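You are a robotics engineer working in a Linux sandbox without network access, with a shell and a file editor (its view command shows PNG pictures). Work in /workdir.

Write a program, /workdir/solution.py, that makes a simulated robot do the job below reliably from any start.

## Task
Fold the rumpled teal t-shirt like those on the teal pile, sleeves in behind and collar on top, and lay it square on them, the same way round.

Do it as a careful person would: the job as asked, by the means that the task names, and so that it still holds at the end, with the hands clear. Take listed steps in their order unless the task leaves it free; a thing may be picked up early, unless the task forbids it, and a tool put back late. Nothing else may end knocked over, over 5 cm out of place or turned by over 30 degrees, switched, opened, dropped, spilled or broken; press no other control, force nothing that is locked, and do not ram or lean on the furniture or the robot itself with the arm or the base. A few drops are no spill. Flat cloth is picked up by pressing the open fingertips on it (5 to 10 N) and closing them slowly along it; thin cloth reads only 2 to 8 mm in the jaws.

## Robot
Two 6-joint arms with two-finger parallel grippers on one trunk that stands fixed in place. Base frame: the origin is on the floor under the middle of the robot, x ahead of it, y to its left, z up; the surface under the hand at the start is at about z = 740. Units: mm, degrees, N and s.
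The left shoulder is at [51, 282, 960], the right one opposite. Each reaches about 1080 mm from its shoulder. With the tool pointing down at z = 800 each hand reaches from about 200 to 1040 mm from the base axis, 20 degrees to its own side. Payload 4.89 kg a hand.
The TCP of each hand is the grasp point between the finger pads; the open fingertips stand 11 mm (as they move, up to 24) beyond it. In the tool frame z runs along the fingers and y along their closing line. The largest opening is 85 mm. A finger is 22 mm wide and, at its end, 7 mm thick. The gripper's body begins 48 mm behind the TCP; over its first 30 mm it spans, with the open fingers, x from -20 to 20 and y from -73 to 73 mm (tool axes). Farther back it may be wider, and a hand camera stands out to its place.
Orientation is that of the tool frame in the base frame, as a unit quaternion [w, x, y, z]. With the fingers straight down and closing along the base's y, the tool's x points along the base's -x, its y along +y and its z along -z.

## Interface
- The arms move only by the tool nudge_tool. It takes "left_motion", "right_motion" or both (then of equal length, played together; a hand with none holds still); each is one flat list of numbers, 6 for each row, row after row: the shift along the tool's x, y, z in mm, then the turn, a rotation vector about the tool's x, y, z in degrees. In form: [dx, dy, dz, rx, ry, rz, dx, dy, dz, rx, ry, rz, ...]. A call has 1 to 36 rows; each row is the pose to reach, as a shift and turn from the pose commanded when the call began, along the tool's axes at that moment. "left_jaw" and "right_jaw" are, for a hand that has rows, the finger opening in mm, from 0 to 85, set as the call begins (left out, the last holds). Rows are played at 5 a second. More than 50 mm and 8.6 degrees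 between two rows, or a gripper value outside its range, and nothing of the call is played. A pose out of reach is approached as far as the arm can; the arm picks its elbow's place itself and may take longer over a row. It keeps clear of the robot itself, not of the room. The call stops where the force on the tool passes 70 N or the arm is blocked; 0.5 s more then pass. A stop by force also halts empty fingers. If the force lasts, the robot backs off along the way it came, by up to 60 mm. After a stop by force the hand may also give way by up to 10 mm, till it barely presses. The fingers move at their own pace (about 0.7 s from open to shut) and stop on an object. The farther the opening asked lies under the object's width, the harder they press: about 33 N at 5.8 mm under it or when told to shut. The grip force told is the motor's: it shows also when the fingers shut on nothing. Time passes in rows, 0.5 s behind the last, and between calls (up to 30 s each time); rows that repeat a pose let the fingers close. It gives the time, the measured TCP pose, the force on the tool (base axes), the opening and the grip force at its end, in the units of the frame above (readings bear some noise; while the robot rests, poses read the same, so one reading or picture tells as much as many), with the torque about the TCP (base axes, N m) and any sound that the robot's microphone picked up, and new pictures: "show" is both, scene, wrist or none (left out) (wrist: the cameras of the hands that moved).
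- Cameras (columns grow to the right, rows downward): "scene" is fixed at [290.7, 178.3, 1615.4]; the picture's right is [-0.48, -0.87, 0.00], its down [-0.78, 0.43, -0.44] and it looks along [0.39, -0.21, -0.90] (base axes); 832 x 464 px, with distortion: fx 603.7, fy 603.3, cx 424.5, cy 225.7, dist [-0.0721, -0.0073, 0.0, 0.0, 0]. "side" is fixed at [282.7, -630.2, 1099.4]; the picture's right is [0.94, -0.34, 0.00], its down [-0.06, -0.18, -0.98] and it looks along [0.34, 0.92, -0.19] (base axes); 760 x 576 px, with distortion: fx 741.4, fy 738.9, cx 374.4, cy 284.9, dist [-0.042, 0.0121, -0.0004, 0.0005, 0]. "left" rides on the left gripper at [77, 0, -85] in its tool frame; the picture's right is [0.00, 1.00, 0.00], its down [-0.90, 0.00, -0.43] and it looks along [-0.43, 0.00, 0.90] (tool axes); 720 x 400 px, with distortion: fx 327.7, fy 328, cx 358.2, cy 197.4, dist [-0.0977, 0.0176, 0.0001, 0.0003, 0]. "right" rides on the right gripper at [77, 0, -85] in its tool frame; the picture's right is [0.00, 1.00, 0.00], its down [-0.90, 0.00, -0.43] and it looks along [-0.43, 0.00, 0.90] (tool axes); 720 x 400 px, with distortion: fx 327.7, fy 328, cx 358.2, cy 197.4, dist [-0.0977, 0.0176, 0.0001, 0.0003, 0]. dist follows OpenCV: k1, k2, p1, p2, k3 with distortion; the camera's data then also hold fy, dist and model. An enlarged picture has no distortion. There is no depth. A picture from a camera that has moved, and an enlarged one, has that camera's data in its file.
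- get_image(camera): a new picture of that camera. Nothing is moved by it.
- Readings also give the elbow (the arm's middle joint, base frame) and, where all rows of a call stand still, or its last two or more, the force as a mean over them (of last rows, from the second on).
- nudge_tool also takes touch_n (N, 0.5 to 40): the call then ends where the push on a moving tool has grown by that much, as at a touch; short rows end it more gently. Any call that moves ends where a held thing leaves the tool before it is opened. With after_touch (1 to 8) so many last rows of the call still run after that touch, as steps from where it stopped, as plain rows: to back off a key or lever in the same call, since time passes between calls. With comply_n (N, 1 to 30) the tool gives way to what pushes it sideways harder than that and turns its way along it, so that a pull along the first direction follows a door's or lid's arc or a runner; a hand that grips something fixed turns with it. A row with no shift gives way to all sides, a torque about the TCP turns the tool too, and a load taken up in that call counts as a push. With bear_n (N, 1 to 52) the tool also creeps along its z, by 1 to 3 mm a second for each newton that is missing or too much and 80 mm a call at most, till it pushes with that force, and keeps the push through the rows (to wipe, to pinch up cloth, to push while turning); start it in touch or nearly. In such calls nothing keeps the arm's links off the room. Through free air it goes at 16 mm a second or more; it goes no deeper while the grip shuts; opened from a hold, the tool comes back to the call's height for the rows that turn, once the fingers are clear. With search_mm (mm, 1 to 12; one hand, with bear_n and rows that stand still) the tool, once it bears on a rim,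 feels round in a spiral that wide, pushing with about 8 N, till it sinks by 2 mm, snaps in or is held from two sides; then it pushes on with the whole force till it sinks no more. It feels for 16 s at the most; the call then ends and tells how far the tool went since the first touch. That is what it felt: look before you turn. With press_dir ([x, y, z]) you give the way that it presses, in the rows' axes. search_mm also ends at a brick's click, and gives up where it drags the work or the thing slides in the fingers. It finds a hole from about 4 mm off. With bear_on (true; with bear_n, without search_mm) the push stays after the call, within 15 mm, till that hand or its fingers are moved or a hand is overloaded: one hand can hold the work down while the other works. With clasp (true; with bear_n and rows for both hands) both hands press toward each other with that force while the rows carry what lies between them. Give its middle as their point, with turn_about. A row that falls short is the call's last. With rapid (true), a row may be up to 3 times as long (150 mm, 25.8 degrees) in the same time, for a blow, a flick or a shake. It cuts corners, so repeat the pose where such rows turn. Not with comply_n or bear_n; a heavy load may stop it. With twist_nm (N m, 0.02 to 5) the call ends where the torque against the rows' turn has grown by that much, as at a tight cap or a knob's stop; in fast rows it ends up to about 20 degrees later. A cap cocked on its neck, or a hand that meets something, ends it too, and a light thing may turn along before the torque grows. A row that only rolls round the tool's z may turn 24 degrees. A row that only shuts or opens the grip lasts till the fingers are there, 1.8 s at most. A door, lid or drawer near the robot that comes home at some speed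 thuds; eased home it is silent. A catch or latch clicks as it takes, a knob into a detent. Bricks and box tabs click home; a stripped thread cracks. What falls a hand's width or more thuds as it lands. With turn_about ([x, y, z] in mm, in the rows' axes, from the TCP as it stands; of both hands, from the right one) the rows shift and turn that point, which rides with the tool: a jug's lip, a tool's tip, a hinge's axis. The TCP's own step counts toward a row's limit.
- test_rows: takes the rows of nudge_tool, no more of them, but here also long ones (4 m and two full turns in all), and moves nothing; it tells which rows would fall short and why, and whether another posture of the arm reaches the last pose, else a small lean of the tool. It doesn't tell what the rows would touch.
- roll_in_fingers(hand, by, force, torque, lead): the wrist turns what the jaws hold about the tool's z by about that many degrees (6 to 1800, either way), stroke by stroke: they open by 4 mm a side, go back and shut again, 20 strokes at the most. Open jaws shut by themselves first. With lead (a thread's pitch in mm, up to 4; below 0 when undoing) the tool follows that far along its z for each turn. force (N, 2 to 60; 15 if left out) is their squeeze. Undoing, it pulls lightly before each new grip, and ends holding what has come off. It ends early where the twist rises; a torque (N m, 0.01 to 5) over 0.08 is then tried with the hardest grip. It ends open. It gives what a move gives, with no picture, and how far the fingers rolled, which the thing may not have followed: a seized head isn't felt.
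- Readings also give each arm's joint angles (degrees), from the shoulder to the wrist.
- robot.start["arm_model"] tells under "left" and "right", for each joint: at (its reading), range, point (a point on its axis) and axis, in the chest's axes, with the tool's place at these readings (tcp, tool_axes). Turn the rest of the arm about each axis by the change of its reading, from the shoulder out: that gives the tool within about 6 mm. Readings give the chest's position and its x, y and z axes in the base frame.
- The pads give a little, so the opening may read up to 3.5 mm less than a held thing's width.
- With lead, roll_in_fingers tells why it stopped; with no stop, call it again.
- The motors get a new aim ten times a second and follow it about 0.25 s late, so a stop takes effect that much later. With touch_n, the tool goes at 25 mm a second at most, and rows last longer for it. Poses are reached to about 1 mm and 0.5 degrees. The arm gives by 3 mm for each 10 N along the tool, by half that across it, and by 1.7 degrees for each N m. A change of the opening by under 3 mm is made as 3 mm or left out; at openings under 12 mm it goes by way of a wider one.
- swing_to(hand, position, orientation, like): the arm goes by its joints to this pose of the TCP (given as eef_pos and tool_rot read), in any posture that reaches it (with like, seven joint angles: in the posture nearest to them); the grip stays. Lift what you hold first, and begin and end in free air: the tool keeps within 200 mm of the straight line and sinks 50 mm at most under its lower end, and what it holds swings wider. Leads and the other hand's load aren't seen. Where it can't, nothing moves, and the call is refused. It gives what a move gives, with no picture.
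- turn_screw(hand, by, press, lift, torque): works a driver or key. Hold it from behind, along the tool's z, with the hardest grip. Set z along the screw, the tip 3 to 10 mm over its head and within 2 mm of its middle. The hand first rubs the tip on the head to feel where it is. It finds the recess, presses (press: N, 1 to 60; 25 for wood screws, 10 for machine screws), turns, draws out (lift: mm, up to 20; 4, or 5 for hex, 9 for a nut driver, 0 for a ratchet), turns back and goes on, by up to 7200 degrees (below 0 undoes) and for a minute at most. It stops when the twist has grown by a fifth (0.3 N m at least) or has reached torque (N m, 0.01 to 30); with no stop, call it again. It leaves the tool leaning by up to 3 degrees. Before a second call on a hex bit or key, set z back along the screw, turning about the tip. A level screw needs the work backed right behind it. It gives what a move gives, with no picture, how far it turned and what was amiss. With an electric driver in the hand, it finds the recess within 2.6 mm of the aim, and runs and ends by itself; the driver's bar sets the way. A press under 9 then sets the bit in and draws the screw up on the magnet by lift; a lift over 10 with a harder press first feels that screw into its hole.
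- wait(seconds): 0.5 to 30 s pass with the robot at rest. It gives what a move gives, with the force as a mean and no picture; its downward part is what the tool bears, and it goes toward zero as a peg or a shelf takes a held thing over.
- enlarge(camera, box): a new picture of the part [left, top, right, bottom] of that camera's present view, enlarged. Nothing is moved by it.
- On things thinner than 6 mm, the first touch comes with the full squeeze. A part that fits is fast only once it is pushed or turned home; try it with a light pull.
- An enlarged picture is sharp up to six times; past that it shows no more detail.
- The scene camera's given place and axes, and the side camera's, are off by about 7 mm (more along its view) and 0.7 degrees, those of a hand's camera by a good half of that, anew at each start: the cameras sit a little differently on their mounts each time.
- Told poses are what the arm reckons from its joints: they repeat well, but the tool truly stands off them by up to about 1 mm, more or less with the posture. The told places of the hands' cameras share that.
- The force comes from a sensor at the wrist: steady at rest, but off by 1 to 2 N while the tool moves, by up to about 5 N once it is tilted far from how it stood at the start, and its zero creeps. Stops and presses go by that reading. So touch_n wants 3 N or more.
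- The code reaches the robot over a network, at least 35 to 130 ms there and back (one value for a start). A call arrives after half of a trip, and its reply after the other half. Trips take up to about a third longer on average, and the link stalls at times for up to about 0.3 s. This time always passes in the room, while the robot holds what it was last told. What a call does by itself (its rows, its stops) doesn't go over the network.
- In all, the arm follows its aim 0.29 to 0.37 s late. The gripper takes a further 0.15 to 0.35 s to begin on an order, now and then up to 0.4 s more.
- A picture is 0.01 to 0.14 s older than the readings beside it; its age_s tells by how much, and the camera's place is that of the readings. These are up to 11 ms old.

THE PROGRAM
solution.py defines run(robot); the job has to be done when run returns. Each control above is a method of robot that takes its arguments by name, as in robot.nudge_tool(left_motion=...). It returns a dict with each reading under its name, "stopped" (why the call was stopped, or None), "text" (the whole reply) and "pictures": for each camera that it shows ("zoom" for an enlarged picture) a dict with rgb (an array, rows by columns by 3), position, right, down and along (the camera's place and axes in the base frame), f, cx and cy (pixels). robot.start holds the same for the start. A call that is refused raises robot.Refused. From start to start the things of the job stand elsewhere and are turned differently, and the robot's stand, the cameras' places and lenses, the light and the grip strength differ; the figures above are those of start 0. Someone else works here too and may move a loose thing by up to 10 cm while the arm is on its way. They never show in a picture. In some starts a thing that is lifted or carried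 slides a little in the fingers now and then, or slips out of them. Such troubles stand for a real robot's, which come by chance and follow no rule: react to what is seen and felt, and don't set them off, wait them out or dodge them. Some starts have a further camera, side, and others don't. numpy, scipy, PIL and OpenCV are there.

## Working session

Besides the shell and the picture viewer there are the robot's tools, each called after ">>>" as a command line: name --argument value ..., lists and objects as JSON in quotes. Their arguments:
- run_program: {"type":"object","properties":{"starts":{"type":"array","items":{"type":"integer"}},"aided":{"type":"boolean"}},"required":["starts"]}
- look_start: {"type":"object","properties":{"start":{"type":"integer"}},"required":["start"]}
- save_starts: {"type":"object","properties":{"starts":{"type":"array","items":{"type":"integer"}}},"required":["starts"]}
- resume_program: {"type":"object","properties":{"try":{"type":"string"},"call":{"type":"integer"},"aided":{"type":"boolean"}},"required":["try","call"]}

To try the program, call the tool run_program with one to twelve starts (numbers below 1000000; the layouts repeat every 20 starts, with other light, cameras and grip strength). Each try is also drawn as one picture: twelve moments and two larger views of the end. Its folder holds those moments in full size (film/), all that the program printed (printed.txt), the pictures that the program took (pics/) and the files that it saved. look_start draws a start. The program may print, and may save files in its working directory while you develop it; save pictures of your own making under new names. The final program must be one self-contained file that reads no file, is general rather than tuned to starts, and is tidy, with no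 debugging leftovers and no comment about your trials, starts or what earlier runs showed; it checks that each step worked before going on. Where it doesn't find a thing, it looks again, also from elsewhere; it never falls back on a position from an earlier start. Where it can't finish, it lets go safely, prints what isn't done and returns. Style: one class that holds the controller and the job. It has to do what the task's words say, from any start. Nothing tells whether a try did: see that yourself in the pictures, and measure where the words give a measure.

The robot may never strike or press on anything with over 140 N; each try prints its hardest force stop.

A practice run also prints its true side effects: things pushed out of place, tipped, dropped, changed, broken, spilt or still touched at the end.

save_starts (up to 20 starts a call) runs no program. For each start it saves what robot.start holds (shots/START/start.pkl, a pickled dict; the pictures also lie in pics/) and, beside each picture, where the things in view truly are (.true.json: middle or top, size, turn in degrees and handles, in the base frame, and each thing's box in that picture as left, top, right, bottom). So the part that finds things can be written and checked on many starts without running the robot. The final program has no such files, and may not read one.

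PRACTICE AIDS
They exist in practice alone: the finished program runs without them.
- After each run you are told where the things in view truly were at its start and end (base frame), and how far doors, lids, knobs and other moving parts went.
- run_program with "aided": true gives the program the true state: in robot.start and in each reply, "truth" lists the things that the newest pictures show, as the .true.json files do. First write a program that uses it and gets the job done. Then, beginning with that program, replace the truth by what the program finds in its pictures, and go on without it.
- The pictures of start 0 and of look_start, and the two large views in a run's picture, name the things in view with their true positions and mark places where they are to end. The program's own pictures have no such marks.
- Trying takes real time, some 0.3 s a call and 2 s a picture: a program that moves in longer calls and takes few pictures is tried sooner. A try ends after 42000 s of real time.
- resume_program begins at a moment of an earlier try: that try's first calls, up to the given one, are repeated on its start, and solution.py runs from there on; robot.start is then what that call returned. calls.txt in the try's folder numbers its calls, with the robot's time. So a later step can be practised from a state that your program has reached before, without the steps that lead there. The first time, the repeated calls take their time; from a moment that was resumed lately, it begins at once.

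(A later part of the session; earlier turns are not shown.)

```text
[2067|38.4] [{'name': 'teal t-shirt', 'centre': [614.0, 126.0, 868.0], 'corners': [[697.0, -111.0, 762.0], [636.0, 287.0, 801.0], [541.0, 271.0, 835.0], [530.0, -99.0, 751.0]], 'top_z': 1291.0, 'own_corners': [[608.0, 241.0, 1284.0], [546.0, 259.0, 817.0], [600.0, -65.0, 741.0], [575.0, 224.0, 746.0]], 'lies_open': 0.18, 'neck': [547.0, -49.0, 742.0]}]
[2220|42.2] l p[950.1, 304.0, 879.7] F[-0.1, 0.2, 0.1] w1.1 r p[950.0, -422.7, 881.0] F[-0.8, -0.1, 0.8] w0.0 stop=None
[2220|42.2] T [[966.0, 313.0, 859.0], [555.0, 286.0, 800.0], [600.0, -63.0, 741.0], [569.0, 212.0, 741.0]] [547.0, -48.0, 742.0] 0.31
[2227|42.2] [{'name': 'teal t-shirt', 'centre': [655.0, 154.0, 775.0], 'corners': [[972.0, 322.0, 857.0], [582.0, 344.0, 784.0], [530.0, -97.0, 751.0], [699.0, -105.0, 762.0]], 'top_z': 866.0, 'own_corners': [[966.0, 313.0, 859.0], [555.0, 286.0, 800.0], [600.0, -63.0, 741.0], [569.0, 212.0, 741.0]], 'lies_open': 0.3, 'neck': [547.0, -48.0, 742.0]}]

start 7: the program ran to its end; ended at 45 s after 22 calls; force stops 0; side effects: shirt is still touched; picture: runs/004_start7/film.png
truly, at the start (base frame, mm): teal t-shirt middle [582.0, -16.0, 779.0], its own corners (two of the hem, then the upper outer ends) [[453.0, 16.0, 742.0], [534.0, -1.0, 742.0], [575.0, -85.0, 741.0], [491.0, 97.0, 741.0]], the middle of its top edge [703.0, -14.0, 742.0], 14% lying open; folded teal t-shirt middle [650.0, 386.0, 769.0], turned -89.0 degrees; folded teal t-shirt middle [656.0, 378.0, 749.0], turned -91.0 degrees
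truly, at the end (base frame, mm): teal t-shirt middle [920.0, -124.0, 802.0], its own corners (two of the hem, then the upper outer ends) [[970.0, 276.0, 852.0], [815.0, 51.0, 742.0], [963.0, -390.0, 813.0], [843.0, -80.0, 741.0]], the middle of its top edge [953.0, -386.0, 755.0], 30% lying open; orange remover bottle middle [730.0, -470.0, 790.0], turned -90.0 degrees; leaflet middle [969.0, -660.0, 873.0], turned -90.0 degrees; blue spray bottle middle [730.0, -600.0, 799.0], turned -90.0 degrees; green tape roll middle [662.0, -505.0, 749.0], turned -90.0 degrees; folded teal t-shirt middle [650.0, 386.0, 769.0], turned -89.0 degrees; folded teal t-shirt middle [656.0, 378.0, 749.0], turned -91.0 degrees; red dust blower middle [650.0, -595.0, 800.0], turned -90.0 degrees
.2, 1.1] w6.0 r p[502.0, -381.8, 1101.0] F[0.2, -0.4, 1.0] w70.4 stop=None
[1663|29.9] l p[601.8, -120.9, 1700.4] F[1.2, 0.9, -1.8] w4.8 r p[429.8, -419.5, 1049.4] F[1.0, 4.4, 0.6] w70.4 stop=None
[1663|29.9] T [[624.0, -140.0, 1711.0], [571.0, -129.0, 1376.0], [618.0, -125.0, 990.0], [727.0, -93.0, 1231.0]] [703.0, -128.0, 1066.0] 0.07
[1667|29.9] [{'name': 'teal t-shirt', 'centre': [632.0, -133.0, 1311.0], 'corners': [[731.0, -48.0, 1231.0], [620.0, -27.0, 1320.0], [545.0, -177.0, 1028.0], [714.0, -157.0, 1159.0]], 'top_z': 1736.0, 'own_corners': [[624.0, -140.0, 1711.0], [574.0, -127.0, 1376.0], [620.0, -117.0, 991.0], [730.0, -88.0, 1232.0]], 'lies_open': 0.07, 'neck': [708.0, -123.0, 1067.0]}]
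[1667|29.9] held 0 lowest 2 length 710.5965170193281
[1804|33.3] l p[582.5, 198.9, 1194.8] F[1.0, 0.5, 0.3] w4.8 r p[539.3, -261.7, 1020.6] F[0.1, -0.7, 0.6] w70.4 stop=None
[1804|33.3] T [[602.0, 192.0, 1170.0], [511.0, 229.0, 841.0], [611.0, -162.0, 741.0], [700.0, 96.0, 747.0]] [680.0, -141.0, 742.0] 0.23
[1932|35.9] l p[582.2, 199.2, 1195.0] F[1.1, 0.0, -0.1] w4.8 r p[611.5, -139.6, 765.4] F[-0.3, -1.0, 10.6] w50.4 stop=None
[2141|39.1] l p[582.3, 199.2, 1194.9] F[1.4, -0.1, -0.1] w4.8 r p[610.9, -139.1, 770.1] F[2.0, 0.0, 5.9] w4.0 stop=None
[2276|42.0] l p[599.7, 270.1, 1380.4] F[-0.2, -6.7, -0.6] w4.8 r p[601.5, -388.8, 1377.2] F[-0.1, 6.6, -0.7] w4.0 stop=None
[2276|42.0] T [[620.0, 276.0, 1355.0], [618.0, 46.0, 1099.0], [618.0, -386.0, 1312.0], [649.0, -83.0, 1046.0]] [640.0, -383.0, 1245.0] 0.19
[2280|42.0] [{'name': 'teal t-shirt', 'centre': [602.0, -121.0, 1275.0], 'corners': [[665.0, -416.0, 1312.0], [637.0, 278.0, 1359.0], [585.0, 288.0, 1345.0], [538.0, -422.0, 1285.0]], 'top_z': 1384.0, 'own_corners': [[620.0, 276.0, 1355.0], [618.0, 46.0, 1099.0], [618.0, -386.0, 1312.0], [649.0, -83.0, 1046.0]], 'lies_open': 0.19, 'neck': [639.0, -383.0, 1245.0]}]
[2417|44.9] l p[952.2, 276.2, 883.6] F[0.4, -5.1, 1.3] w4.8 r p[949.0, -391.8, 882.0] F[0.2, 6.6, 0.1] w4.4 stop=None
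[2417|44.9] T [[969.0, 276.0, 855.0], [815.0, 51.0, 742.0], [962.0, -390.0, 816.0], [843.0, -80.0, 741.0]] [952.0, -386.0, 757.0] 0.3
[2422|44.9] [{'name': 'teal t-shirt', 'centre': [920.0, -124.0, 802.0], 'corners': [[1004.0, -419.0, 807.0], [992.0, 274.0, 875.0], [927.0, 282.0, 838.0], [884.0, -425.0, 788.0]], 'top_z': 882.0, 'own_corners': [[970.0, 276.0, 853.0], [815.0, 51.0, 742.0], [963.0, -390.0, 814.0], [843.0, -80.0, 741.0]], 'lies_open': 0.3, 'neck': [953.0, -386.0, 755.0]}]

start 8: the program ran to its end; ended at 47 s after 22 calls; force stops 0; side effects: shirt is still touched; picture: runs/004_start8/film.png
truly, at the start (base frame, mm): teal t-shirt middle [603.0, -21.0, 779.0], its own corners (two of the hem, then the upper outer ends) [[510.0, 73.0, 742.0], [570.0, 16.0, 742.0], [561.0, -77.0, 741.0], [585.0, 123.0, 741.0]], the middle of its top edge [708.0, -83.0, 742.0], 14% lying open; folded teal t-shirt middle [650.0, 386.0, 769.0], turned -89.0 degrees; folded teal t-shirt middle [656.0, 378.0, 749.0], turned -91.0 degrees; yellow cloth middle [528.0, -504.0, 762.0], its own corners [[473.0, -500.0, 741.0], [504.0, -613.0, 741.0], [477.0, -513.0, 794.0], [563.0, -360.0, 741.0]], 26% lying open
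truly, at the end (base frame, mm): teal t-shirt middle [918.0, -187.0, 796.0], its own corners (two of the hem, then the upper outer ends) [[829.0, 4.0, 742.0], [933.0, 253.0, 825.0], [806.0, -147.0, 749.0], [785.0, -415.0, 744.0]], the middle of its top edge [875.0, -371.0, 764.0], 29% lying open; orange remover bottle middle [730.0, -470.0, 790.0], turned -90.0 degrees; leaflet middle [969.0, -660.0, 873.0], turned -90.0 degrees; blue spray bottle middle [730.0, -600.0, 799.0], turned -90.0 degrees; green tape roll middle [662.0, -505.0, 749.0], turned -90.0 degrees; folded teal t-shirt middle [650.0, 386.0, 769.0], turned -89.0 degrees; folded teal t-shirt middle [656.0, 378.0, 749.0], turned -91.0 degrees; red dust blower middle [650.0, -595.0, 800.0], turned -90.0 degrees; yellow cloth middle [528.0, -504.0, 762.0], its own corners [[473.0, -500.0, 741.0], [504.0, -613.0, 741.0], [477.0, -513.0, 794.0], [563.0, -360.0, 741.0]], 26% lying open
r p[501.2, -379.2, 1100.7] F[0.1, 0.0, -0.3] w70.4 stop=None
[1682|29.2] l p[598.9, -117.7, 1700.3] F[-1.1, 2.4, -3.8] w3.6 r p[430.1, -420.2, 1050.0] F[-2.2, 0.6, -0.7] w70.4 stop=None
[1682|29.2] T [[672.0, -66.0, 1312.0], [618.0, -147.0, 1681.0], [572.0, -158.0, 1235.0], [616.0, -115.0, 1007.0]] [573.0, -218.0, 1104.0] 0.09
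[1686|29.2] [{'name': 'teal t-shirt', 'centre': [626.0, -154.0, 1335.0], 'corners': [[658.0, -272.0, 1079.0], [691.0, -78.0, 1322.0], [558.0, -52.0, 1268.0], [605.0, -281.0, 1094.0]], 'top_z': 1731.0, 'own_corners': [[672.0, -65.0, 1312.0], [618.0, -146.0, 1681.0], [571.0, -160.0, 1235.0], [611.0, -116.0, 1007.0]], 'lies_open': 0.09, 'neck': [573.0, -222.0, 1105.0]}]
[1686|29.2] held 1 lowest 3 length 693.5161065180822
[1834|32.6] l p[581.9, 201.1, 1178.2] F[-0.6, 0.4, -2.1] w3.6 r p[538.2, -259.4, 1021.0] F[0.0, 0.3, -0.1] w70.4 stop=None
[1834|32.6] T [[567.0, 237.0, 748.0], [573.0, 201.0, 1140.0], [584.0, -3.0, 755.0], [626.0, -75.0, 741.0]] [550.0, -156.0, 744.0] 0.18
[1956|34.9] l p[581.3, 200.5, 1178.5] F[-0.6, 0.5, -2.3] w3.6 r p[628.5, -52.6, 770.3] F[-1.0, -2.2, 16.5] w41.6 stop=None
[2436|41.2] l p[581.1, 200.6, 1178.5] F[-0.6, 0.6, -2.2] w3.6 r p[628.5, -52.3, 771.7] F[-1.0, -0.6, 19.4] w6.4 stop=None
[2609|44.2] l p[599.3, 250.5, 1381.6] F[-0.6, -37.3, -2.2] w6.4 r p[606.4, -370.6, 1372.2] F[-0.9, 36.8, -1.2] w6.0 stop=None
[2609|44.2] T [[609.0, 4.0, 1060.0], [591.0, 250.0, 1342.0], [603.0, -137.0, 1120.0], [649.0, -379.0, 1070.0]] [593.0, -349.0, 1211.0] 0.13
[2614|44.2] [{'name': 'teal t-shirt', 'centre': [624.0, -167.0, 1261.0], 'corners': [[634.0, 246.0, 1368.0], [575.0, 257.0, 1363.0], [560.0, -430.0, 1201.0], [625.0, -423.0, 1145.0]], 'top_z': 1372.0, 'own_corners': [[608.0, 3.0, 1060.0], [591.0, 250.0, 1342.0], [603.0, -138.0, 1120.0], [652.0, -383.0, 1071.0]], 'lies_open': 0.14, 'neck': [592.0, -350.0, 1211.0]}]
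[2726|47.2] l p[950.1, 280.9, 883.9] F[-0.6, -47.7, -0.1] w2.4 r p[947.7, -396.4, 881.3] F[-1.4, 47.9, 0.2] w7.2 stop=None
[2726|47.2] T [[829.0, 4.0, 742.0], [930.0, 253.0, 830.0], [806.0, -146.0, 749.0], [785.0, -415.0, 744.0]] [875.0, -371.0, 765.0] 0.3
[2729|47.2] [{'name': 'teal t-shirt', 'centre': [918.0, -187.0, 796.0], 'corners': [[942.0, -426.0, 799.0], [972.0, 279.0, 864.0], [932.0, 279.0, 850.0], [784.0, -428.0, 747.0]], 'top_z': 873.0, 'own_corners': [[829.0, 4.0, 742.0], [933.0, 253.0, 826.0], [806.0, -147.0, 749.0], [785.0, -415.0, 744.0]], 'lies_open': 0.3, 'neck': [875.0, -371.0, 764.0]}]

start 9: the program ran to its end; ended at 51 s after 22 calls; force stops 0; side effects: shirt is still touched; picture: runs/004_start9/film.png
truly, at the start (base frame, mm): teal t-shirt middle [652.0, -17.0, 779.0], its own corners (two of the hem, then the upper outer ends) [[564.0, 82.0, 742.0], [621.0, 22.0, 742.0], [607.0, -70.0, 741.0], [641.0, 128.0, 741.0]], the middle of its top edge [753.0, -84.0, 742.0], 14% lying open; folded teal t-shirt middle [650.0, 386.0, 769.0], turned -89.0 degrees; folded teal t-shirt middle [656.0, 378.0, 749.0], turned -91.0 degrees; orange remover bottle middle [730.0, -470.0, 790.0], turned -90.0 degrees; yellow cloth middle [528.0, -504.0, 762.0], its own corners [[473.0, -500.0, 741.0], [504.0, -613.0, 741.0], [477.0, -513.0, 794.0], [563.0, -360.0, 741.0]], 26% lying open; green tape roll middle [662.0, -505.0, 749.0], turned -90.0 degrees; red dust blower middle [650.0, -595.0, 800.0], turned -90.0 degrees
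truly, at the end (base frame, mm): teal t-shirt middle [964.0, -142.0, 814.0], its own corners (two of the hem, then the upper outer ends) [[782.0, -164.0, 742.0], [968.0, -414.0, 832.0], [1033.0, -412.0, 747.0], [962.0, 281.0, 852.0]], the middle of its top edge [972.0, -60.0, 742.0], 31% lying open; orange remover bottle middle [730.0, -470.0, 790.0], turned -90.0 degrees; leaflet middle [969.0, -660.0, 873.0], turned -90.0 degrees; blue spray bottle middle [730.0, -600.0, 799.0], turned -90.0 degrees; folded teal t-shirt middle [650.0, 386.0, 769.0], turned -89.0 degrees; folded teal t-shirt middle [656.0, 378.0, 749.0], turned -91.0 degrees; red dust blower middle [650.0, -595.0, 800.0], turned -90.0 degrees
r p[499.7, -382.2, 1098.5] F[-0.2, 0.6, 0.1] w71.0 stop=None
[1968|34.0] l p[602.0, -120.8, 1700.3] F[-2.0, -0.7, 0.7] w3.9 r p[430.4, -419.5, 1049.8] F[1.4, -1.7, 0.7] w71.0 stop=None
[1968|34.0] T [[683.0, -98.0, 1213.0], [603.0, -82.0, 992.0], [673.0, -175.0, 1067.0], [628.0, -133.0, 1703.0]] [676.0, -58.0, 1388.0] 0.08
[1973|34.0] [{'name': 'teal t-shirt', 'centre': [634.0, -132.0, 1341.0], 'corners': [[710.0, -135.0, 1170.0], [679.0, -26.0, 1316.0], [514.0, -57.0, 1122.0], [610.0, -268.0, 1167.0]], 'top_z': 1726.0, 'own_corners': [[685.0, -93.0, 1214.0], [608.0, -69.0, 994.0], [674.0, -168.0, 1067.0], [628.0, -133.0, 1703.0]], 'lies_open': 0.08, 'neck': [675.0, -55.0, 1388.0]}]
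[1973|34.0] held 3 lowest 1 length 709.3626223589737
[2063|36.6] l p[578.8, 201.0, 1194.5] F[-0.6, -0.6, 0.8] w3.9 r p[540.3, -259.9, 1020.5] F[-0.6, -0.2, 0.8] w71.0 stop=None
[2063|36.6] T [[637.0, 41.0, 741.0], [580.0, -143.0, 742.0], [696.0, -140.0, 741.0], [597.0, 199.0, 1165.0]] [640.0, 177.0, 828.0] 0.2
[2143|38.5] l p[580.3, 200.7, 1194.1] F[-0.6, 0.2, 0.3] w3.9 r p[579.4, -119.3, 767.8] F[-0.5, 1.5, 10.0] w40.6 stop=None
[2438|44.8] l p[580.1, 200.6, 1194.2] F[-0.5, 0.2, 0.0] w3.9 r p[579.1, -119.1, 769.6] F[0.1, 0.6, 13.3] w5.9 stop=None
[2574|47.7] l p[599.3, 267.2, 1380.4] F[-0.8, -11.2, -0.1] w3.5 r p[604.4, -383.9, 1375.5] F[0.3, 11.3, -0.4] w5.1 stop=None
[2574|47.7] T [[607.0, -143.0, 1041.0], [621.0, -403.0, 1327.0], [688.0, -405.0, 1244.0], [614.0, 280.0, 1356.0]] [662.0, -55.0, 1201.0] 0.21
[2579|47.7] [{'name': 'teal t-shirt', 'centre': [627.0, -137.0, 1298.0], 'corners': [[682.0, -430.0, 1257.0], [628.0, 274.0, 1361.0], [581.0, 273.0, 1357.0], [576.0, -394.0, 1342.0]], 'top_z': 1382.0, 'own_corners': [[610.0, -142.0, 1041.0], [622.0, -403.0, 1327.0], [690.0, -407.0, 1245.0], [614.0, 280.0, 1356.0]], 'lies_open': 0.2, 'neck': [657.0, -56.0, 1201.0]}]
[2675|50.6] l p[950.6, 273.6, 882.2] F[-1.5, -15.2, 1.4] w3.5 r p[950.7, -395.4, 882.5] F[0.8, 15.3, 0.7] w5.1 stop=None
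[2675|50.6] T [[782.0, -164.0, 742.0], [969.0, -414.0, 833.0], [1034.0, -412.0, 749.0], [962.0, 280.0, 853.0]] [972.0, -60.0, 742.0] 0.31
[2679|50.6] [{'name': 'teal t-shirt', 'centre': [963.0, -142.0, 814.0], 'corners': [[1017.0, -432.0, 757.0], [979.0, 274.0, 873.0], [930.0, 276.0, 858.0], [921.0, -404.0, 849.0]], 'top_z': 887.0, 'own_corners': [[782.0, -164.0, 742.0], [969.0, -414.0, 831.0], [1025.0, -410.0, 745.0], [962.0, 281.0, 851.0]], 'lies_open': 0.31, 'neck': [972.0, -60.0, 742.0]}]

start 18: the program ran to its end; ended at 57 s after 22 calls; force stops 0; side effects: shirt is still touched; picture: runs/004_start18/film.png
truly, at the start (base frame, mm): teal t-shirt middle [635.0, 30.0, 779.0], its own corners (two of the hem, then the upper outer ends) [[509.0, 70.0, 742.0], [588.0, 48.0, 742.0], [624.0, -38.0, 741.0], [551.0, 149.0, 741.0]], the middle of its top edge [756.0, 24.0, 742.0], 14% lying open; folded teal t-shirt middle [650.0, 386.0, 769.0], turned -89.0 degrees; yellow cloth middle [528.0, -504.0, 762.0], its own corners [[473.0, -500.0, 741.0], [504.0, -613.0, 741.0], [477.0, -513.0, 794.0], [563.0, -360.0, 741.0]], 26% lying open; orange remover bottle middle [730.0, -470.0, 790.0], turned -90.0 degrees; folded teal t-shirt middle [656.0, 378.0, 749.0], turned -91.0 degrees; green tape roll middle [662.0, -505.0, 749.0], turned -90.0 degrees; red dust blower middle [650.0, -595.0, 800.0], turned -90.0 degrees; blue spray bottle middle [730.0, -600.0, 799.0], turned -90.0 degrees
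truly, at the end (base frame, mm): teal t-shirt middle [654.0, 271.0, 801.0], its own corners (two of the hem, then the upper outer ends) [[967.0, 295.0, 857.0], [582.0, 281.0, 862.0], [600.0, 178.0, 741.0], [605.0, 269.0, 803.0]], the middle of its top edge [694.0, 176.0, 742.0], 21% lying open; orange remover bottle middle [730.0, -470.0, 790.0], turned -90.0 degrees; leaflet middle [969.0, -660.0, 873.0], turned -90.0 degrees; blue spray bottle middle [730.0, -600.0, 799.0], turned -90.0 degrees; green tape roll middle [662.0, -505.0, 749.0], turned -90.0 degrees; folded teal t-shirt middle [650.0, 386.0, 769.0], turned -89.0 degrees; folded teal t-shirt middle [656.0, 378.0, 749.0], turned -91.0 degrees; red dust blower middle [650.0, -595.0, 800.0], turned -90.0 degrees; yellow cloth middle [528.0, -504.0, 762.0], its own corners [[473.0, -500.0, 741.0], [504.0, -613.0, 741.0], [477.0, -513.0, 794.0], [563.0, -360.0, 741.0]], 26% lying open
|34.9] l p[599.6, -120.0, 1700.7] F[2.7, 4.5, -3.0] w4.0 r p[430.8, -420.0, 1049.4] F[-0.1, 2.1, -0.2] w70.4 stop=None
[2025|34.9] T [[620.0, -136.0, 1713.0], [560.0, -84.0, 1269.0], [586.0, -122.0, 942.0], [540.0, -180.0, 1172.0]] [694.0, -196.0, 1024.0] 0.07
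[2030|34.9] [{'name': 'teal t-shirt', 'centre': [614.0, -146.0, 1261.0], 'corners': [[684.0, -105.0, 955.0], [586.0, -64.0, 1265.0], [509.0, -188.0, 1177.0], [661.0, -247.0, 1036.0]], 'top_z': 1723.0, 'own_corners': [[620.0, -136.0, 1713.0], [566.0, -81.0, 1269.0], [591.0, -110.0, 942.0], [536.0, -162.0, 1172.0]], 'lies_open': 0.07, 'neck': [686.0, -199.0, 1024.0]}]
[2030|34.9] held 0 lowest 2 length 758.8245185812067
[2159|38.7] l p[581.3, 200.9, 1242.9] F[1.1, 0.9, -1.4] w4.0 r p[539.8, -260.1, 1019.7] F[-0.6, -0.3, -0.4] w70.4 stop=None
[2159|38.7] T [[602.0, 194.0, 1222.0], [490.0, 255.0, 796.0], [591.0, -101.0, 746.0], [518.0, 61.0, 745.0]] [692.0, -121.0, 744.0] 0.19
[2271|41.3] l p[581.7, 200.0, 1243.3] F[1.1, 1.8, -1.2] w4.0 r p[592.1, -77.3, 770.9] F[-2.2, -1.8, 14.8] w40.8 stop=None
[2658|47.6] l p[581.7, 200.1, 1243.3] F[1.1, 1.7, -1.4] w4.0 r p[593.3, -76.8, 771.9] F[0.3, -0.8, 17.2] w3.2 stop=None
[2760|51.2] l p[598.6, 287.1, 1369.5] F[1.2, 0.4, -2.2] w3.5 r p[606.2, -391.2, 1325.8] F[-0.1, 0.9, 0.1] w0.0 stop=stopped in row 15 (right hand): the held thing left the tool; the commanded pose is now the measured one
[2760|51.2] T [[619.0, 292.0, 1349.0], [518.0, 355.0, 926.0], [600.0, 179.0, 741.0], [589.0, 280.0, 818.0]] [692.0, 176.0, 746.0] 0.13
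[2764|51.2] [{'name': 'teal t-shirt', 'centre': [596.0, 271.0, 924.0], 'corners': [[692.0, 176.0, 742.0], [614.0, 419.0, 892.0], [535.0, 347.0, 926.0], [580.0, 108.0, 743.0]], 'top_z': 1359.0, 'own_corners': [[619.0, 292.0, 1349.0], [532.0, 307.0, 918.0], [600.0, 179.0, 741.0], [590.0, 280.0, 816.0]], 'lies_open': 0.11, 'neck': [692.0, 176.0, 742.0]}]
[2927|56.5] l p[950.2, 294.9, 880.8] F[0.5, 0.6, -0.6] w3.5 r p[948.3, -415.3, 880.2] F[-1.0, 0.8, 0.2] w0.0 stop=None
[2927|56.5] T [[967.0, 295.0, 856.0], [582.0, 281.0, 862.0], [600.0, 178.0, 741.0], [605.0, 269.0, 803.0]] [694.0, 176.0, 742.0] 0.21
[2932|56.5] [{'name': 'teal t-shirt', 'centre': [655.0, 272.0, 801.0], 'corners': [[977.0, 295.0, 856.0], [542.0, 383.0, 807.0], [513.0, 193.0, 743.0], [959.0, 281.0, 848.0]], 'top_z': 878.0, 'own_corners': [[967.0, 295.0, 857.0], [582.0, 281.0, 862.0], [600.0, 178.0, 741.0], [605.0, 269.0, 803.0]], 'lies_open': 0.21, 'neck': [694.0, 176.0, 742.0]}]

start 19: the program ran to its end; ended at 53 s after 22 calls; force stops 0; side effects: shirt is still touched; picture: runs/004_start19/film.png
truly, at the start (base frame, mm): teal t-shirt middle [624.0, -17.0, 779.0], its own corners (two of the hem, then the upper outer ends) [[495.0, 10.0, 742.0], [576.0, -4.0, 742.0], [620.0, -86.0, 741.0], [530.0, 93.0, 741.0]], the middle of its top edge [745.0, -11.0, 742.0], 14% lying open; folded teal t-shirt middle [650.0, 386.0, 769.0], turned -89.0 degrees; folded teal t-shirt middle [656.0, 378.0, 749.0], turned -91.0 degrees; orange remover bottle middle [730.0, -470.0, 790.0], turned -90.0 degrees; green tape roll middle [662.0, -505.0, 749.0], turned -90.0 degrees; yellow cloth middle [528.0, -504.0, 762.0], its own corners [[473.0, -500.0, 741.0], [504.0, -613.0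, 741.0], [477.0, -513.0, 794.0], [563.0, -360.0, 741.0]], 26% lying open; red dust blower middle [650.0, -595.0, 800.0], turned -90.0 degrees; blue spray bottle middle [730.0, -600.0, 799.0], turned -90.0 degrees
truly, at the end (base frame, mm): teal t-shirt middle [879.0, 18.0, 772.0], its own corners (two of the hem, then the upper outer ends) [[614.0, -132.0, 753.0], [945.0, -321.0, 817.0], [851.0, 2.0, 741.0], [822.0, 209.0, 759.0]], the middle of its top edge [877.0, 268.0, 749.0], 44% lying open; orange remover bottle middle [730.0, -470.0, 790.0], turned -90.0 degrees; leaflet middle [969.0, -660.0, 873.0], turned -90.0 degrees; green tape roll middle [662.0, -505.0, 749.0], turned -90.0 degrees; blue spray bottle middle [730.0, -600.0, 799.0], turned -90.0 degrees; folded teal t-shirt middle [650.0, 386.0, 769.0], turned -89.0 degrees; folded teal t-shirt middle [656.0, 378.0, 749.0], turned -91.0 degrees; red dust blower middle [650.0, -595.0, 800.0], turned -90.0 degrees
, 0.1, -0.6] w5.3 r p[499.8, -380.2, 1100.3] F[0.2, 0.5, 0.0] w69.9 stop=None
[2113|32.1] l p[600.2, -119.4, 1700.1] F[1.8, -4.0, 0.6] w2.8 r p[430.3, -420.1, 1050.7] F[0.1, 0.6, 1.8] w69.9 stop=None
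[2113|32.1] T [[608.0, -164.0, 1202.0], [678.0, -197.0, 1151.0], [627.0, -98.0, 1326.0], [609.0, -129.0, 1513.0]] [592.0, -92.0, 1562.0] 0.1
[2119|32.1] [{'name': 'teal t-shirt', 'centre': [637.0, -146.0, 1471.0], 'corners': [[740.0, -85.0, 1342.0], [646.0, -29.0, 1390.0], [522.0, -167.0, 1252.0], [638.0, -261.0, 1209.0]], 'top_z': 1728.0, 'own_corners': [[614.0, -155.0, 1203.0], [676.0, -187.0, 1151.0], [631.0, -94.0, 1326.0], [609.0, -131.0, 1513.0]], 'lies_open': 0.09, 'neck': [592.0, -94.0, 1561.0]}]
[2119|32.1] held 3 lowest 1 length 559.9869730627668
[2258|36.1] l p[581.5, 196.3, 1043.0] F[0.0, -1.3, 0.1] w2.3 r p[539.2, -261.2, 1020.2] F[-0.1, 0.3, -0.1] w69.9 stop=None
[2258|36.1] T [[589.0, -151.0, 743.0], [694.0, -194.0, 743.0], [607.0, 110.0, 744.0], [582.0, 182.0, 809.0]] [556.0, 238.0, 872.0] 0.23
[2338|38.5] l p[581.3, 196.4, 1043.2] F[0.0, -0.8, -0.2] w2.3 r p[695.3, -171.9, 767.5] F[-2.2, -0.3, 9.9] w25.5 stop=None
[2604|44.9] l p[581.2, 196.4, 1043.2] F[0.3, -0.8, -0.3] w2.3 r p[695.4, -172.0, 767.9] F[-1.4, -0.6, 10.0] w2.8 stop=None
[2722|48.9] l p[601.7, 198.5, 1379.9] F[0.4, -1.2, -0.9] w2.3 r p[600.8, -318.9, 1375.6] F[-0.1, 1.1, -0.1] w2.3 stop=None
[2722|48.9] T [[606.0, -119.0, 949.0], [601.0, -316.0, 1306.0], [700.0, 10.0, 1020.0], [605.0, 186.0, 1143.0]] [572.0, 242.0, 1209.0] 0.15
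[2726|48.9] [{'name': 'teal t-shirt', 'centre': [628.0, 25.0, 1208.0], 'corners': [[633.0, -324.0, 1318.0], [639.0, 205.0, 1355.0], [531.0, 217.0, 1256.0], [595.0, -344.0, 1317.0]], 'top_z': 1371.0, 'own_corners': [[607.0, -119.0, 949.0], [601.0, -316.0, 1306.0], [700.0, 10.0, 1019.0], [604.0, 186.0, 1143.0]], 'lies_open': 0.15, 'neck': [572.0, 242.0, 1208.0]}]
[2829|53.0] l p[950.0, 198.0, 880.3] F[0.1, -1.1, 0.5] w2.3 r p[950.8, -321.1, 880.9] F[-0.1, 0.7, 0.7] w2.1 stop=None
[2829|53.0] T [[614.0, -132.0, 753.0], [945.0, -321.0, 817.0], [851.0, 2.0, 741.0], [822.0, 209.0, 759.0]] [877.0, 268.0, 749.0] 0.44
[2835|53.0] [{'name': 'teal t-shirt', 'centre': [879.0, 18.0, 772.0], 'corners': [[988.0, 187.0, 853.0], [879.0, 275.0, 742.0], [603.0, -116.0, 742.0], [952.0, -349.0, 828.0]], 'top_z': 873.0, 'own_corners': [[614.0, -132.0, 753.0], [945.0, -321.0, 817.0], [851.0, 2.0, 741.0], [822.0, 209.0, 759.0]], 'lies_open': 0.44, 'neck': [877.0, 268.0, 749.0]}]

start 25: the program ran to its end; ended at 46 s after 24 calls; force stops 0; side effects: none; picture: runs/004_start25/film.png
truly, at the start (base frame, mm): teal t-shirt middle [593.0, -7.0, 779.0], its own corners (two of the hem, then the upper outer ends) [[461.0, 0.0, 742.0], [543.0, -2.0, 742.0], [600.0, -76.0, 741.0], [482.0, 87.0, 741.0]], the middle of its top edge [712.0, 17.0, 742.0], 14% lying open; folded teal t-shirt middle [650.0, 386.0, 769.0], turned -89.0 degrees; folded teal t-shirt middle [656.0, 378.0, 749.0], turned -91.0 degrees; orange remover bottle middle [730.0, -470.0, 790.0], turned -90.0 degrees; yellow cloth middle [528.0, -504.0, 762.0], its own corners [[473.0, -500.0, 741.0], [504.0, -613.0, 741.0], [477.0, -513.0, 794.0], [563.0, -360.0, 741.0]], 26% lying open
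truly, at the end (base frame, mm): teal t-shirt middle [836.0, -41.0, 748.0], its own corners (two of the hem, then the upper outer ends) [[535.0, 239.0, 742.0], [473.0, -249.0, 747.0], [985.0, -368.0, 772.0], [994.0, 246.0, 754.0]], the middle of its top edge [1066.0, -66.0, 742.0], 79% lying open; yellow cloth middle [528.0, -504.0, 762.0], its own corners [[473.0, -500.0, 741.0], [504.0, -613.0, 741.0], [477.0, -513.0, 794.0], [563.0, -360.0, 741.0]], 26% lying open; folded teal t-shirt middle [650.0, 386.0, 769.0], turned -89.0 degrees; red dust blower middle [650.0, -595.0, 800.0], turned -90.0 degrees; folded teal t-shirt middle [656.0, 378.0, 749.0], turned -91.0 degrees; green tape roll middle [662.0, -505.0, 749.0], turned -90.0 degrees; orange remover bottle middle [730.0, -470.0, 790.0], turned -90.0 degrees; blue spray bottle middle [730.0, -600.0, 799.0], turned -90.0 degrees
0, -81.0, 1438.0] 0.09
[1467|26.7] l p[601.1, 1.7, 1730.6] F[2.4, -1.7, 0.9] w3.6 r p[544.2, -13.6, 1122.9] F[6.0, -0.2, 3.5] w85.1 stop=None
[1620|29.8] l p[601.0, 1.5, 1730.6] F[2.6, -2.0, 1.0] w3.6 r p[544.2, -13.8, 1122.7] F[5.7, -0.6, 2.9] w2.3 stop=None
[1766|32.5] l p[560.6, 240.8, 1520.9] F[1.6, -1.6, 1.2] w3.6 r p[559.6, -359.9, 1518.8] F[8.7, 0.3, 2.4] w2.3 stop=None
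[1766|32.5] T [[583.0, 228.0, 1045.0], [573.0, -242.0, 989.0], [570.0, -361.0, 1509.0], [581.0, 234.0, 1510.0]] [623.0, -65.0, 1390.0] 0.18
[1773|32.5] [{'name': 'teal t-shirt', 'centre': [571.0, -41.0, 1343.0], 'corners': [[615.0, -363.0, 1507.0], [612.0, 229.0, 1505.0], [545.0, 249.0, 1521.0], [545.0, -359.0, 1537.0]], 'top_z': 1546.0, 'own_corners': [[597.0, 226.0, 1046.0], [566.0, -243.0, 989.0], [570.0, -361.0, 1509.0], [581.0, 234.0, 1510.0]], 'lies_open': 0.17, 'neck': [619.0, -64.0, 1388.0]}]
[2018|37.3] l p[959.2, 237.3, 829.0] F[-0.4, -0.5, 0.3] w3.6 r p[960.2, -357.7, 831.9] F[2.6, 0.2, 1.2] w2.3 stop=None
[2018|37.3] T [[535.0, 239.0, 742.0], [473.0, -249.0, 747.0], [961.0, -358.0, 818.0], [968.0, 237.0, 807.0]] [1063.0, -65.0, 742.0] 0.79
[2029|37.3] [{'name': 'teal t-shirt', 'centre': [838.0, -40.0, 762.0], 'corners': [[997.0, 247.0, 811.0], [535.0, 239.0, 742.0], [473.0, -249.0, 747.0], [992.0, -367.0, 785.0]], 'top_z': 860.0, 'own_corners': [[535.0, 239.0, 742.0], [473.0, -249.0, 747.0], [961.0, -358.0, 818.0], [968.0, 237.0, 807.0]], 'lies_open': 0.79, 'neck': [1063.0, -65.0, 742.0]}]
[2117|40.7] l p[959.3, 237.3, 829.0] F[-0.2, -0.4, 0.6] w60.5 r p[960.3, -357.7, 830.9] F[2.7, -0.3, 1.4] w60.8 stop=None
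[2126|43.4] l p[601.1, 150.5, 1149.9] F[-0.2, 0.8, -0.3] w60.5 r p[600.3, -247.6, 1149.2] F[0.0, 0.0, 0.2] w60.5 stop=None
[2126|43.4] T [[535.0, 239.0, 742.0], [473.0, -249.0, 747.0], [985.0, -368.0, 772.0], [994.0, 246.0, 754.0]] [1066.0, -66.0, 742.0] 0.79
[2133|45.6] l p[549.6, 379.6, 1150.6] F[-0.3, -0.8, -0.1] w60.5 r p[501.4, -500.5, 1151.5] F[0.8, 0.1, 0.0] w60.8 stop=None
[2133|45.6] T [[535.0, 239.0, 742.0], [473.0, -249.0, 747.0], [985.0, -368.0, 772.0], [994.0, 246.0, 754.0]] [1066.0, -66.0, 742.0] 0.79
[2134|45.6] [{'name': 'teal t-shirt', 'centre': [836.0, -41.0, 748.0], 'corners': [[1022.0, 224.0, 762.0], [535.0, 239.0, 742.0], [473.0, -249.0, 747.0], [979.0, -386.0, 745.0]], 'top_z': 805.0, 'own_corners': [[535.0, 239.0, 742.0], [473.0, -249.0, 747.0], [985.0, -368.0, 772.0], [994.0, 246.0, 754.0]], 'lies_open': 0.79, 'neck': [1066.0, -66.0, 742.0]}]

start 27: the program ran to its end; ended at 44 s after 22 calls; force stops 0; side effects: shirt is still touched; picture: runs/004_start27/film.png
truly, at the start (base frame, mm): teal t-shirt middle [582.0, -16.0, 779.0], its own corners (two of the hem, then the upper outer ends) [[453.0, 16.0, 742.0], [534.0, -1.0, 742.0], [575.0, -85.0, 741.0], [491.0, 97.0, 741.0]], the middle of its top edge [703.0, -14.0, 742.0], 14% lying open; folded teal t-shirt middle [650.0, 386.0, 769.0], turned -89.0 degrees; folded teal t-shirt middle [656.0, 378.0, 749.0], turned -91.0 degrees
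truly, at the end (base frame, mm): teal t-shirt middle [641.0, 202.0, 781.0], its own corners (two of the hem, then the upper outer ends) [[967.0, 322.0, 836.0], [578.0, 261.0, 848.0], [573.0, 12.0, 741.0], [618.0, 161.0, 758.0]], the middle of its top edge [616.0, 30.0, 777.0], 24% lying open; orange remover bottle middle [730.0, -470.0, 790.0], turned -90.0 degrees; leaflet middle [969.0, -660.0, 873.0], turned -90.0 degrees; blue spray bottle middle [730.0, -600.0, 799.0], turned -90.0 degrees; green tape roll middle [662.0, -505.0, 749.0], turned -90.0 degrees; folded teal t-shirt middle [650.0, 386.0, 769.0], turned -89.0 degrees; folded teal t-shirt middle [656.0, 378.0, 749.0], turned -91.0 degrees; red dust blower middle [650.0, -595.0, 800.0], turned -90.0 degrees; yellow cloth middle [528.0, -504.0, 762.0], its own corners [[473.0, -500.0, 741.0], [504.0, -613.0, 741.0], [477.0, -513.0, 794.0], [563.0, -360.0, 741.0]], 26% lying open
[1736|29.0] l p[599.8, -120.5, 1700.3] F[0.4, -1.3, -0.5] w3.2 r p[430.2, -420.5, 1050.2] F[-2.4, -0.5, 1.3] w70.8 stop=None
[1736|29.0] T [[632.0, -113.0, 1688.0], [539.0, -72.0, 1299.0], [571.0, -130.0, 955.0], [690.0, -141.0, 1184.0]] [665.0, -174.0, 1034.0] 0.08
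[1741|29.0] [{'name': 'teal t-shirt', 'centre': [624.0, -129.0, 1284.0], 'corners': [[748.0, -120.0, 1175.0], [686.0, -54.0, 1140.0], [541.0, -67.0, 1307.0], [574.0, -208.0, 1011.0]], 'top_z': 1720.0, 'own_corners': [[632.0, -113.0, 1688.0], [538.0, -74.0, 1299.0], [574.0, -105.0, 955.0], [688.0, -137.0, 1184.0]], 'lies_open': 0.07, 'neck': [669.0, -152.0, 1034.0]}]
[1741|29.0] held 0 lowest 2 length 745.9167379808553
[1826|31.3] l p[580.5, 199.5, 1229.9] F[-0.3, -0.2, -0.5] w2.8 r p[539.8, -259.6, 1020.4] F[-0.7, -0.3, 0.2] w70.8 stop=None
[1826|31.3] T [[626.0, 217.0, 1201.0], [561.0, 325.0, 816.0], [563.0, -122.0, 741.0], [620.0, 14.0, 758.0]] [612.0, -114.0, 781.0] 0.19
[1916|33.3] l p[580.5, 199.7, 1230.1] F[0.4, -0.2, -0.6] w2.8 r p[564.6, -98.2, 769.7] F[-1.2, -1.7, 13.1] w30.8 stop=None
[2267|39.7] l p[580.5, 199.6, 1230.1] F[0.2, -0.5, -0.8] w2.8 r p[565.0, -97.7, 769.9] F[0.3, 2.1, 11.8] w5.2 stop=None
[2323|41.2] l p[588.7, 240.7, 1299.1] F[0.8, 0.3, -1.0] w2.8 r p[583.2, -241.9, 1047.6] F[-0.1, -0.4, -0.7] w0.0 stop=stopped in row 3 (right hand): the held thing left the tool; the commanded pose is now the measured one
[2323|41.2] T [[632.0, 268.0, 1272.0], [535.0, 315.0, 873.0], [573.0, 9.0, 741.0], [623.0, 150.0, 766.0]] [615.0, 24.0, 777.0] 0.16
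[2328|41.2] [{'name': 'teal t-shirt', 'centre': [589.0, 177.0, 887.0], 'corners': [[652.0, 274.0, 848.0], [538.0, 317.0, 883.0], [507.0, -13.0, 744.0], [628.0, 1.0, 747.0]], 'top_z': 1289.0, 'own_corners': [[632.0, 268.0, 1272.0], [533.0, 313.0, 873.0], [573.0, 11.0, 741.0], [623.0, 151.0, 766.0]], 'lies_open': 0.16, 'neck': [615.0, 26.0, 777.0]}]
[2426|43.7] l p[949.0, 288.9, 880.4] F[0.4, -0.5, -0.5] w2.8 r p[949.3, -408.8, 881.5] F[0.1, -0.8, -0.2] w0.0 stop=None
[2426|43.7] T [[965.0, 321.0, 837.0], [576.0, 262.0, 852.0], [573.0, 12.0, 741.0], [618.0, 161.0, 758.0]] [616.0, 30.0, 777.0] 0.24
[2434|43.7] [{'name': 'teal t-shirt', 'centre': [641.0, 202.0, 781.0], 'corners': [[976.0, 290.0, 838.0], [965.0, 321.0, 836.0], [493.0, 131.0, 757.0], [556.0, -24.0, 772.0]], 'top_z': 867.0, 'own_corners': [[965.0, 321.0, 836.0], [577.0, 261.0, 846.0], [573.0, 12.0, 741.0], [618.0, 161.0, 758.0]], 'lies_open': 0.24, 'neck': [616.0, 30.0, 777.0]}]

start 28: the program ran to its end; ended at 74 s after 42 calls; force stops 0; side effects: shirt is still touched; picture: runs/004_start28/film.png
truly, at the start (base frame, mm): teal t-shirt middle [603.0, -21.0, 779.0], its own corners (two of the hem, then the upper outer ends) [[510.0, 73.0, 742.0], [570.0, 16.0, 742.0], [561.0, -77.0, 741.0], [585.0, 123.0, 741.0]], the middle of its top edge [708.0, -83.0, 742.0], 14% lying open; folded teal t-shirt middle [650.0, 386.0, 769.0], turned -89.0 degrees; folded teal t-shirt middle [656.0, 378.0, 749.0], turned -91.0 degrees; orange remover bottle middle [730.0, -470.0, 790.0], turned -90.0 degrees; green tape roll middle [662.0, -505.0, 749.0], turned -90.0 degrees; yellow cloth middle [528.0, -504.0, 762.0], its own corners [[473.0, -500.0, 741.0], [504.0, -613.0, 741.0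], [477.0, -513.0, 794.0], [563.0, -360.0, 741.0]], 26% lying open; red dust blower middle [650.0, -595.0, 800.0], turned -90.0 degrees
truly, at the end (base frame, mm): teal t-shirt middle [891.0, -108.0, 790.0], its own corners (two of the hem, then the upper outer ends) [[792.0, -53.0, 746.0], [943.0, 281.0, 855.0], [623.0, 49.0, 741.0], [936.0, -406.0, 850.0]], the middle of its top edge [743.0, -311.0, 742.0], 50% lying open; orange remover bottle middle [730.0, -470.0, 790.0], turned -90.0 degrees; leaflet middle [969.0, -660.0, 873.0], turned -90.0 degrees; blue spray bottle middle [730.0, -600.0, 799.0], turned -90.0 degrees; green tape roll middle [662.0, -505.0, 749.0], turned -90.0 degrees; folded teal t-shirt middle [646.0, 391.0, 769.0], turned -87.0 degrees; folded teal t-shirt middle [654.0, 381.0, 749.0], turned -91.0 degrees; red dust blower middle [650.0, -595.0, 800.0], turned -90.0 degrees; yellow cloth middle [528.0, -504.0, 762.0], its own corners [[473.0, -500.0, 741.0], [504.0, -613.0, 741.0], [477.0, -513.0, 794.0], [563.0, -360.0, 741.0]], 26% lying open
.9, 0.3, -0.2] w3.6 r p[500.2, -378.1, 1100.0] F[0.3, 0.1, 0.2] w70.4 stop=None
[1492|59.2] l p[600.5, -120.5, 1700.5] F[-0.1, -1.8, 0.1] w3.6 r p[430.4, -420.2, 1049.5] F[0.9, -0.3, 1.4] w70.4 stop=None
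[1492|59.2] T [[528.0, -83.0, 1302.0], [614.0, -139.0, 1693.0], [718.0, -137.0, 1215.0], [626.0, -190.0, 974.0]] [655.0, -83.0, 1060.0] 0.1
[1497|59.2] [{'name': 'teal t-shirt', 'centre': [638.0, -123.0, 1303.0], 'corners': [[720.0, -140.0, 1220.0], [708.0, -9.0, 1040.0], [536.0, -71.0, 1315.0], [611.0, -232.0, 1225.0]], 'top_z': 1731.0, 'own_corners': [[533.0, -79.0, 1303.0], [614.0, -139.0, 1693.0], [714.0, -135.0, 1214.0], [622.0, -173.0, 973.0]], 'lies_open': 0.09, 'neck': [659.0, -68.0, 1062.0]}]
[1497|59.2] held 1 lowest 3 length 730.2621104781488
[1631|62.7] l p[581.1, 198.3, 1213.1] F[-0.1, -0.4, -0.3] w3.6 r p[538.3, -261.3, 1019.7] F[-0.2, 0.3, 0.3] w70.4 stop=None
[1631|62.7] T [[562.0, 236.0, 765.0], [580.0, 197.0, 1189.0], [681.0, 27.0, 767.0], [535.0, -147.0, 741.0]] [689.0, -90.0, 758.0] 0.18
[1730|65.0] l p[581.1, 198.6, 1213.2] F[-0.4, -0.9, 0.6] w3.6 r p[535.0, -123.8, 762.6] F[0.9, 0.1, 7.1] w61.2 stop=None
[1873|67.5] l p[580.9, 198.5, 1213.3] F[-0.3, -1.0, 0.5] w3.6 r p[537.1, -123.1, 767.9] F[3.9, 1.1, 19.0] w4.0 stop=None
[2030|70.4] l p[601.0, 280.1, 1380.5] F[0.3, -4.0, -0.2] w3.6 r p[603.5, -397.4, 1372.3] F[0.8, 3.7, -0.7] w4.0 stop=None
[2030|70.4] T [[605.0, -45.0, 1099.0], [600.0, 283.0, 1356.0], [638.0, 62.0, 922.0], [591.0, -396.0, 1342.0]] [622.0, -294.0, 1038.0] 0.15
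[2037|70.4] [{'name': 'teal t-shirt', 'centre': [628.0, -99.0, 1220.0], 'corners': [[654.0, -402.0, 1288.0], [633.0, 283.0, 1378.0], [579.0, 286.0, 1357.0], [564.0, -402.0, 1319.0]], 'top_z': 1386.0, 'own_corners': [[603.0, -45.0, 1098.0], [600.0, 283.0, 1356.0], [645.0, 61.0, 921.0], [591.0, -396.0, 1342.0]], 'lies_open': 0.15, 'neck': [616.0, -294.0, 1039.0]}]
[2169|73.5] l p[947.5, 283.9, 880.5] F[-0.2, -3.8, 0.4] w3.6 r p[948.0, -407.8, 880.8] F[0.7, 3.5, 0.5] w4.0 stop=None
[2169|73.5] T [[792.0, -53.0, 746.0], [942.0, 281.0, 857.0], [623.0, 49.0, 741.0], [936.0, -406.0, 851.0]] [743.0, -311.0, 742.0] 0.49
[2176|73.5] [{'name': 'teal t-shirt', 'centre': [891.0, -108.0, 789.0], 'corners': [[980.0, -424.0, 807.0], [980.0, 284.0, 870.0], [626.0, 75.0, 742.0], [776.0, -364.0, 751.0]], 'top_z': 893.0, 'own_corners': [[792.0, -53.0, 746.0], [943.0, 281.0, 854.0], [623.0, 49.0, 741.0], [937.0, -406.0, 849.0]], 'lies_open': 0.49, 'neck': [743.0, -311.0, 742.0]}]

start 29: the program ran to its end; ended at 49 s after 22 calls; force stops 0; side effects: shirt is still touched; picture: runs/004_start29/film.png
truly, at the start (base frame, mm): teal t-shirt middle [652.0, -17.0, 779.0], its own corners (two of the hem, then the upper outer ends) [[564.0, 82.0, 742.0], [621.0, 22.0, 742.0], [607.0, -70.0, 741.0], [641.0, 128.0, 741.0]], the middle of its top edge [753.0, -84.0, 742.0], 14% lying open; folded teal t-shirt middle [650.0, 386.0, 769.0], turned -89.0 degrees; orange remover bottle middle [730.0, -470.0, 790.0], turned -90.0 degrees; folded teal t-shirt middle [656.0, 378.0, 749.0], turned -91.0 degrees; green tape roll middle [662.0, -505.0, 749.0], turned -90.0 degrees; yellow cloth middle [528.0, -504.0, 762.0], its own corners [[473.0, -500.0, 741.0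], [504.0, -613.0, 741.0], [477.0, -513.0, 794.0], [563.0, -360.0, 741.0]], 26% lying open; red dust blower middle [650.0, -595.0, 800.0], turned -90.0 degrees; blue spray bottle middle [730.0, -600.0, 799.0], turned -90.0 degrees
truly, at the end (base frame, mm): teal t-shirt middle [842.0, -42.0, 782.0], its own corners (two of the hem, then the upper outer ends) [[579.0, 223.0, 742.0], [623.0, -220.0, 742.0], [959.0, -388.0, 857.0], [962.0, 266.0, 857.0]], the middle of its top edge [979.0, -66.0, 742.0], 64% lying open; orange remover bottle middle [730.0, -470.0, 790.0], turned -90.0 degrees; leaflet middle [969.0, -660.0, 873.0], turned -90.0 degrees; blue spray bottle middle [730.0, -600.0, 799.0], turned -90.0 degrees; green tape roll middle [662.0, -505.0, 749.0], turned -90.0 degrees; folded teal t-shirt middle [650.0, 386.0, 769.0], turned -89.0 degrees; folded teal t-shirt middle [656.0, 378.0, 749.0], turned -91.0 degrees; red dust blower middle [650.0, -595.0, 800.0], turned -90.0 degrees
 -0.7] w3.8 r p[499.3, -377.7, 1101.2] F[0.8, 0.3, 0.3] w70.7 stop=None
[1713|29.0] l p[600.2, -117.5, 1699.6] F[0.3, 1.2, -6.0] w3.8 r p[430.3, -419.4, 1049.8] F[2.0, -0.4, 1.0] w70.7 stop=None
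[1713|29.0] T [[679.0, -192.0, 1226.0], [544.0, -159.0, 1004.0], [643.0, -261.0, 1088.0], [619.0, -135.0, 1708.0]] [686.0, -101.0, 1394.0] 0.1
[1720|29.0] [{'name': 'teal t-shirt', 'centre': [620.0, -160.0, 1354.0], 'corners': [[713.0, -104.0, 1473.0], [631.0, -32.0, 1140.0], [514.0, -220.0, 1088.0], [632.0, -260.0, 1082.0]], 'top_z': 1731.0, 'own_corners': [[682.0, -186.0, 1226.0], [553.0, -148.0, 1004.0], [646.0, -253.0, 1087.0], [619.0, -135.0, 1709.0]], 'lies_open': 0.1, 'neck': [687.0, -95.0, 1395.0]}]
[1720|29.0] held 3 lowest 1 length 699.099456443788
[1863|32.5] l p[581.5, 199.3, 1184.5] F[-0.9, 0.1, -1.0] w3.8 r p[538.8, -261.6, 1020.5] F[0.1, -0.3, 0.1] w70.7 stop=None
[1863|32.5] T [[649.0, -6.0, 764.0], [560.0, -105.0, 742.0], [654.0, -167.0, 753.0], [596.0, 194.0, 1163.0]] [661.0, 170.0, 826.0] 0.22
[1947|34.5] l p[581.7, 199.3, 1184.6] F[-0.8, 0.4, -0.6] w3.8 r p[653.3, -143.7, 763.6] F[-0.7, 0.3, 4.3] w50.0 stop=None
[2229|40.8] l p[581.4, 199.3, 1184.6] F[-0.6, 0.3, -0.7] w3.8 r p[653.6, -143.1, 766.4] F[0.3, 2.1, 10.8] w3.5 stop=None
[2373|44.6] l p[599.2, 266.2, 1379.7] F[-0.8, -0.8, -0.8] w3.8 r p[603.7, -380.5, 1377.2] F[1.0, 1.5, 0.0] w3.5 stop=None
[2373|44.6] T [[654.0, 211.0, 880.0], [592.0, -234.0, 833.0], [612.0, -381.0, 1353.0], [614.0, 271.0, 1358.0]] [636.0, -58.0, 1224.0] 0.12
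[2378|44.6] [{'name': 'teal t-shirt', 'centre': [612.0, -42.0, 1186.0], 'corners': [[619.0, -402.0, 1341.0], [633.0, 282.0, 1347.0], [583.0, 277.0, 1356.0], [593.0, -399.0, 1321.0]], 'top_z': 1385.0, 'own_corners': [[642.0, 214.0, 879.0], [591.0, -234.0, 833.0], [612.0, -381.0, 1353.0], [614.0, 271.0, 1358.0]], 'lies_open': 0.12, 'neck': [636.0, -58.0, 1224.0]}]
[2536|48.5] l p[950.4, 267.4, 881.0] F[-0.7, -1.0, -0.5] w3.8 r p[950.4, -387.3, 880.8] F[1.3, 1.5, 0.1] w3.5 stop=None
[2536|48.5] T [[579.0, 223.0, 742.0], [623.0, -220.0, 742.0], [959.0, -388.0, 857.0], [962.0, 266.0, 857.0]] [979.0, -66.0, 742.0] 0.64
[2542|48.5] [{'name': 'teal t-shirt', 'centre': [842.0, -42.0, 782.0], 'corners': [[966.0, -406.0, 842.0], [981.0, 277.0, 844.0], [571.0, 227.0, 749.0], [565.0, -251.0, 745.0]], 'top_z': 884.0, 'own_corners': [[579.0, 223.0, 742.0], [623.0, -220.0, 742.0], [959.0, -388.0, 857.0], [962.0, 266.0, 857.0]], 'lies_open': 0.64, 'neck': [979.0, -66.0, 742.0]}]
```

```bash
cd /workdir; for d in runs/*; do echo $d $(head -1 $d/printed.txt | cut -c1-30) $(grep '^\[' $d/printed.txt | tail -1 | cut -c1-14); done
```

```text
runs/002_start4 /workdir/runs/002_start4 dict_ [11|2.6] l p[4
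runs/003_start4 /workdir/runs/003_start4 dict_ [1038|17.9] en
runs/004_start0 begun after 72.14819145202637 [2406|46.4] [{
runs/004_start18 begun after 3.129732847213745 [2932|56.5] [{
runs/004_start19 begun after 3.3758904933929443 [2835|53.0] [{
runs/004_start20 begun after 0.504382848739624 [2279|49.6] [{
runs/004_start25 begun after 68.47854232788086 [2134|45.6] [{
runs/004_start27 begun after 0.0001003742218017 [2434|43.7] [{
runs/004_start28 begun after 71.9472541809082 { [2176|73.5] [{
runs/004_start29 begun after 74.63503789901733 [2542|48.5] [{
runs/004_start5 begun after 2.180387020111084 [2227|42.2] [{
runs/004_start7 begun after 70.48134350776672 [2422|44.9] [{
runs/004_start8 begun after 3.5516631603240967 [2729|47.2] [{
runs/004_start9 begun after 69.49579930305481 [2679|50.6] [{
```

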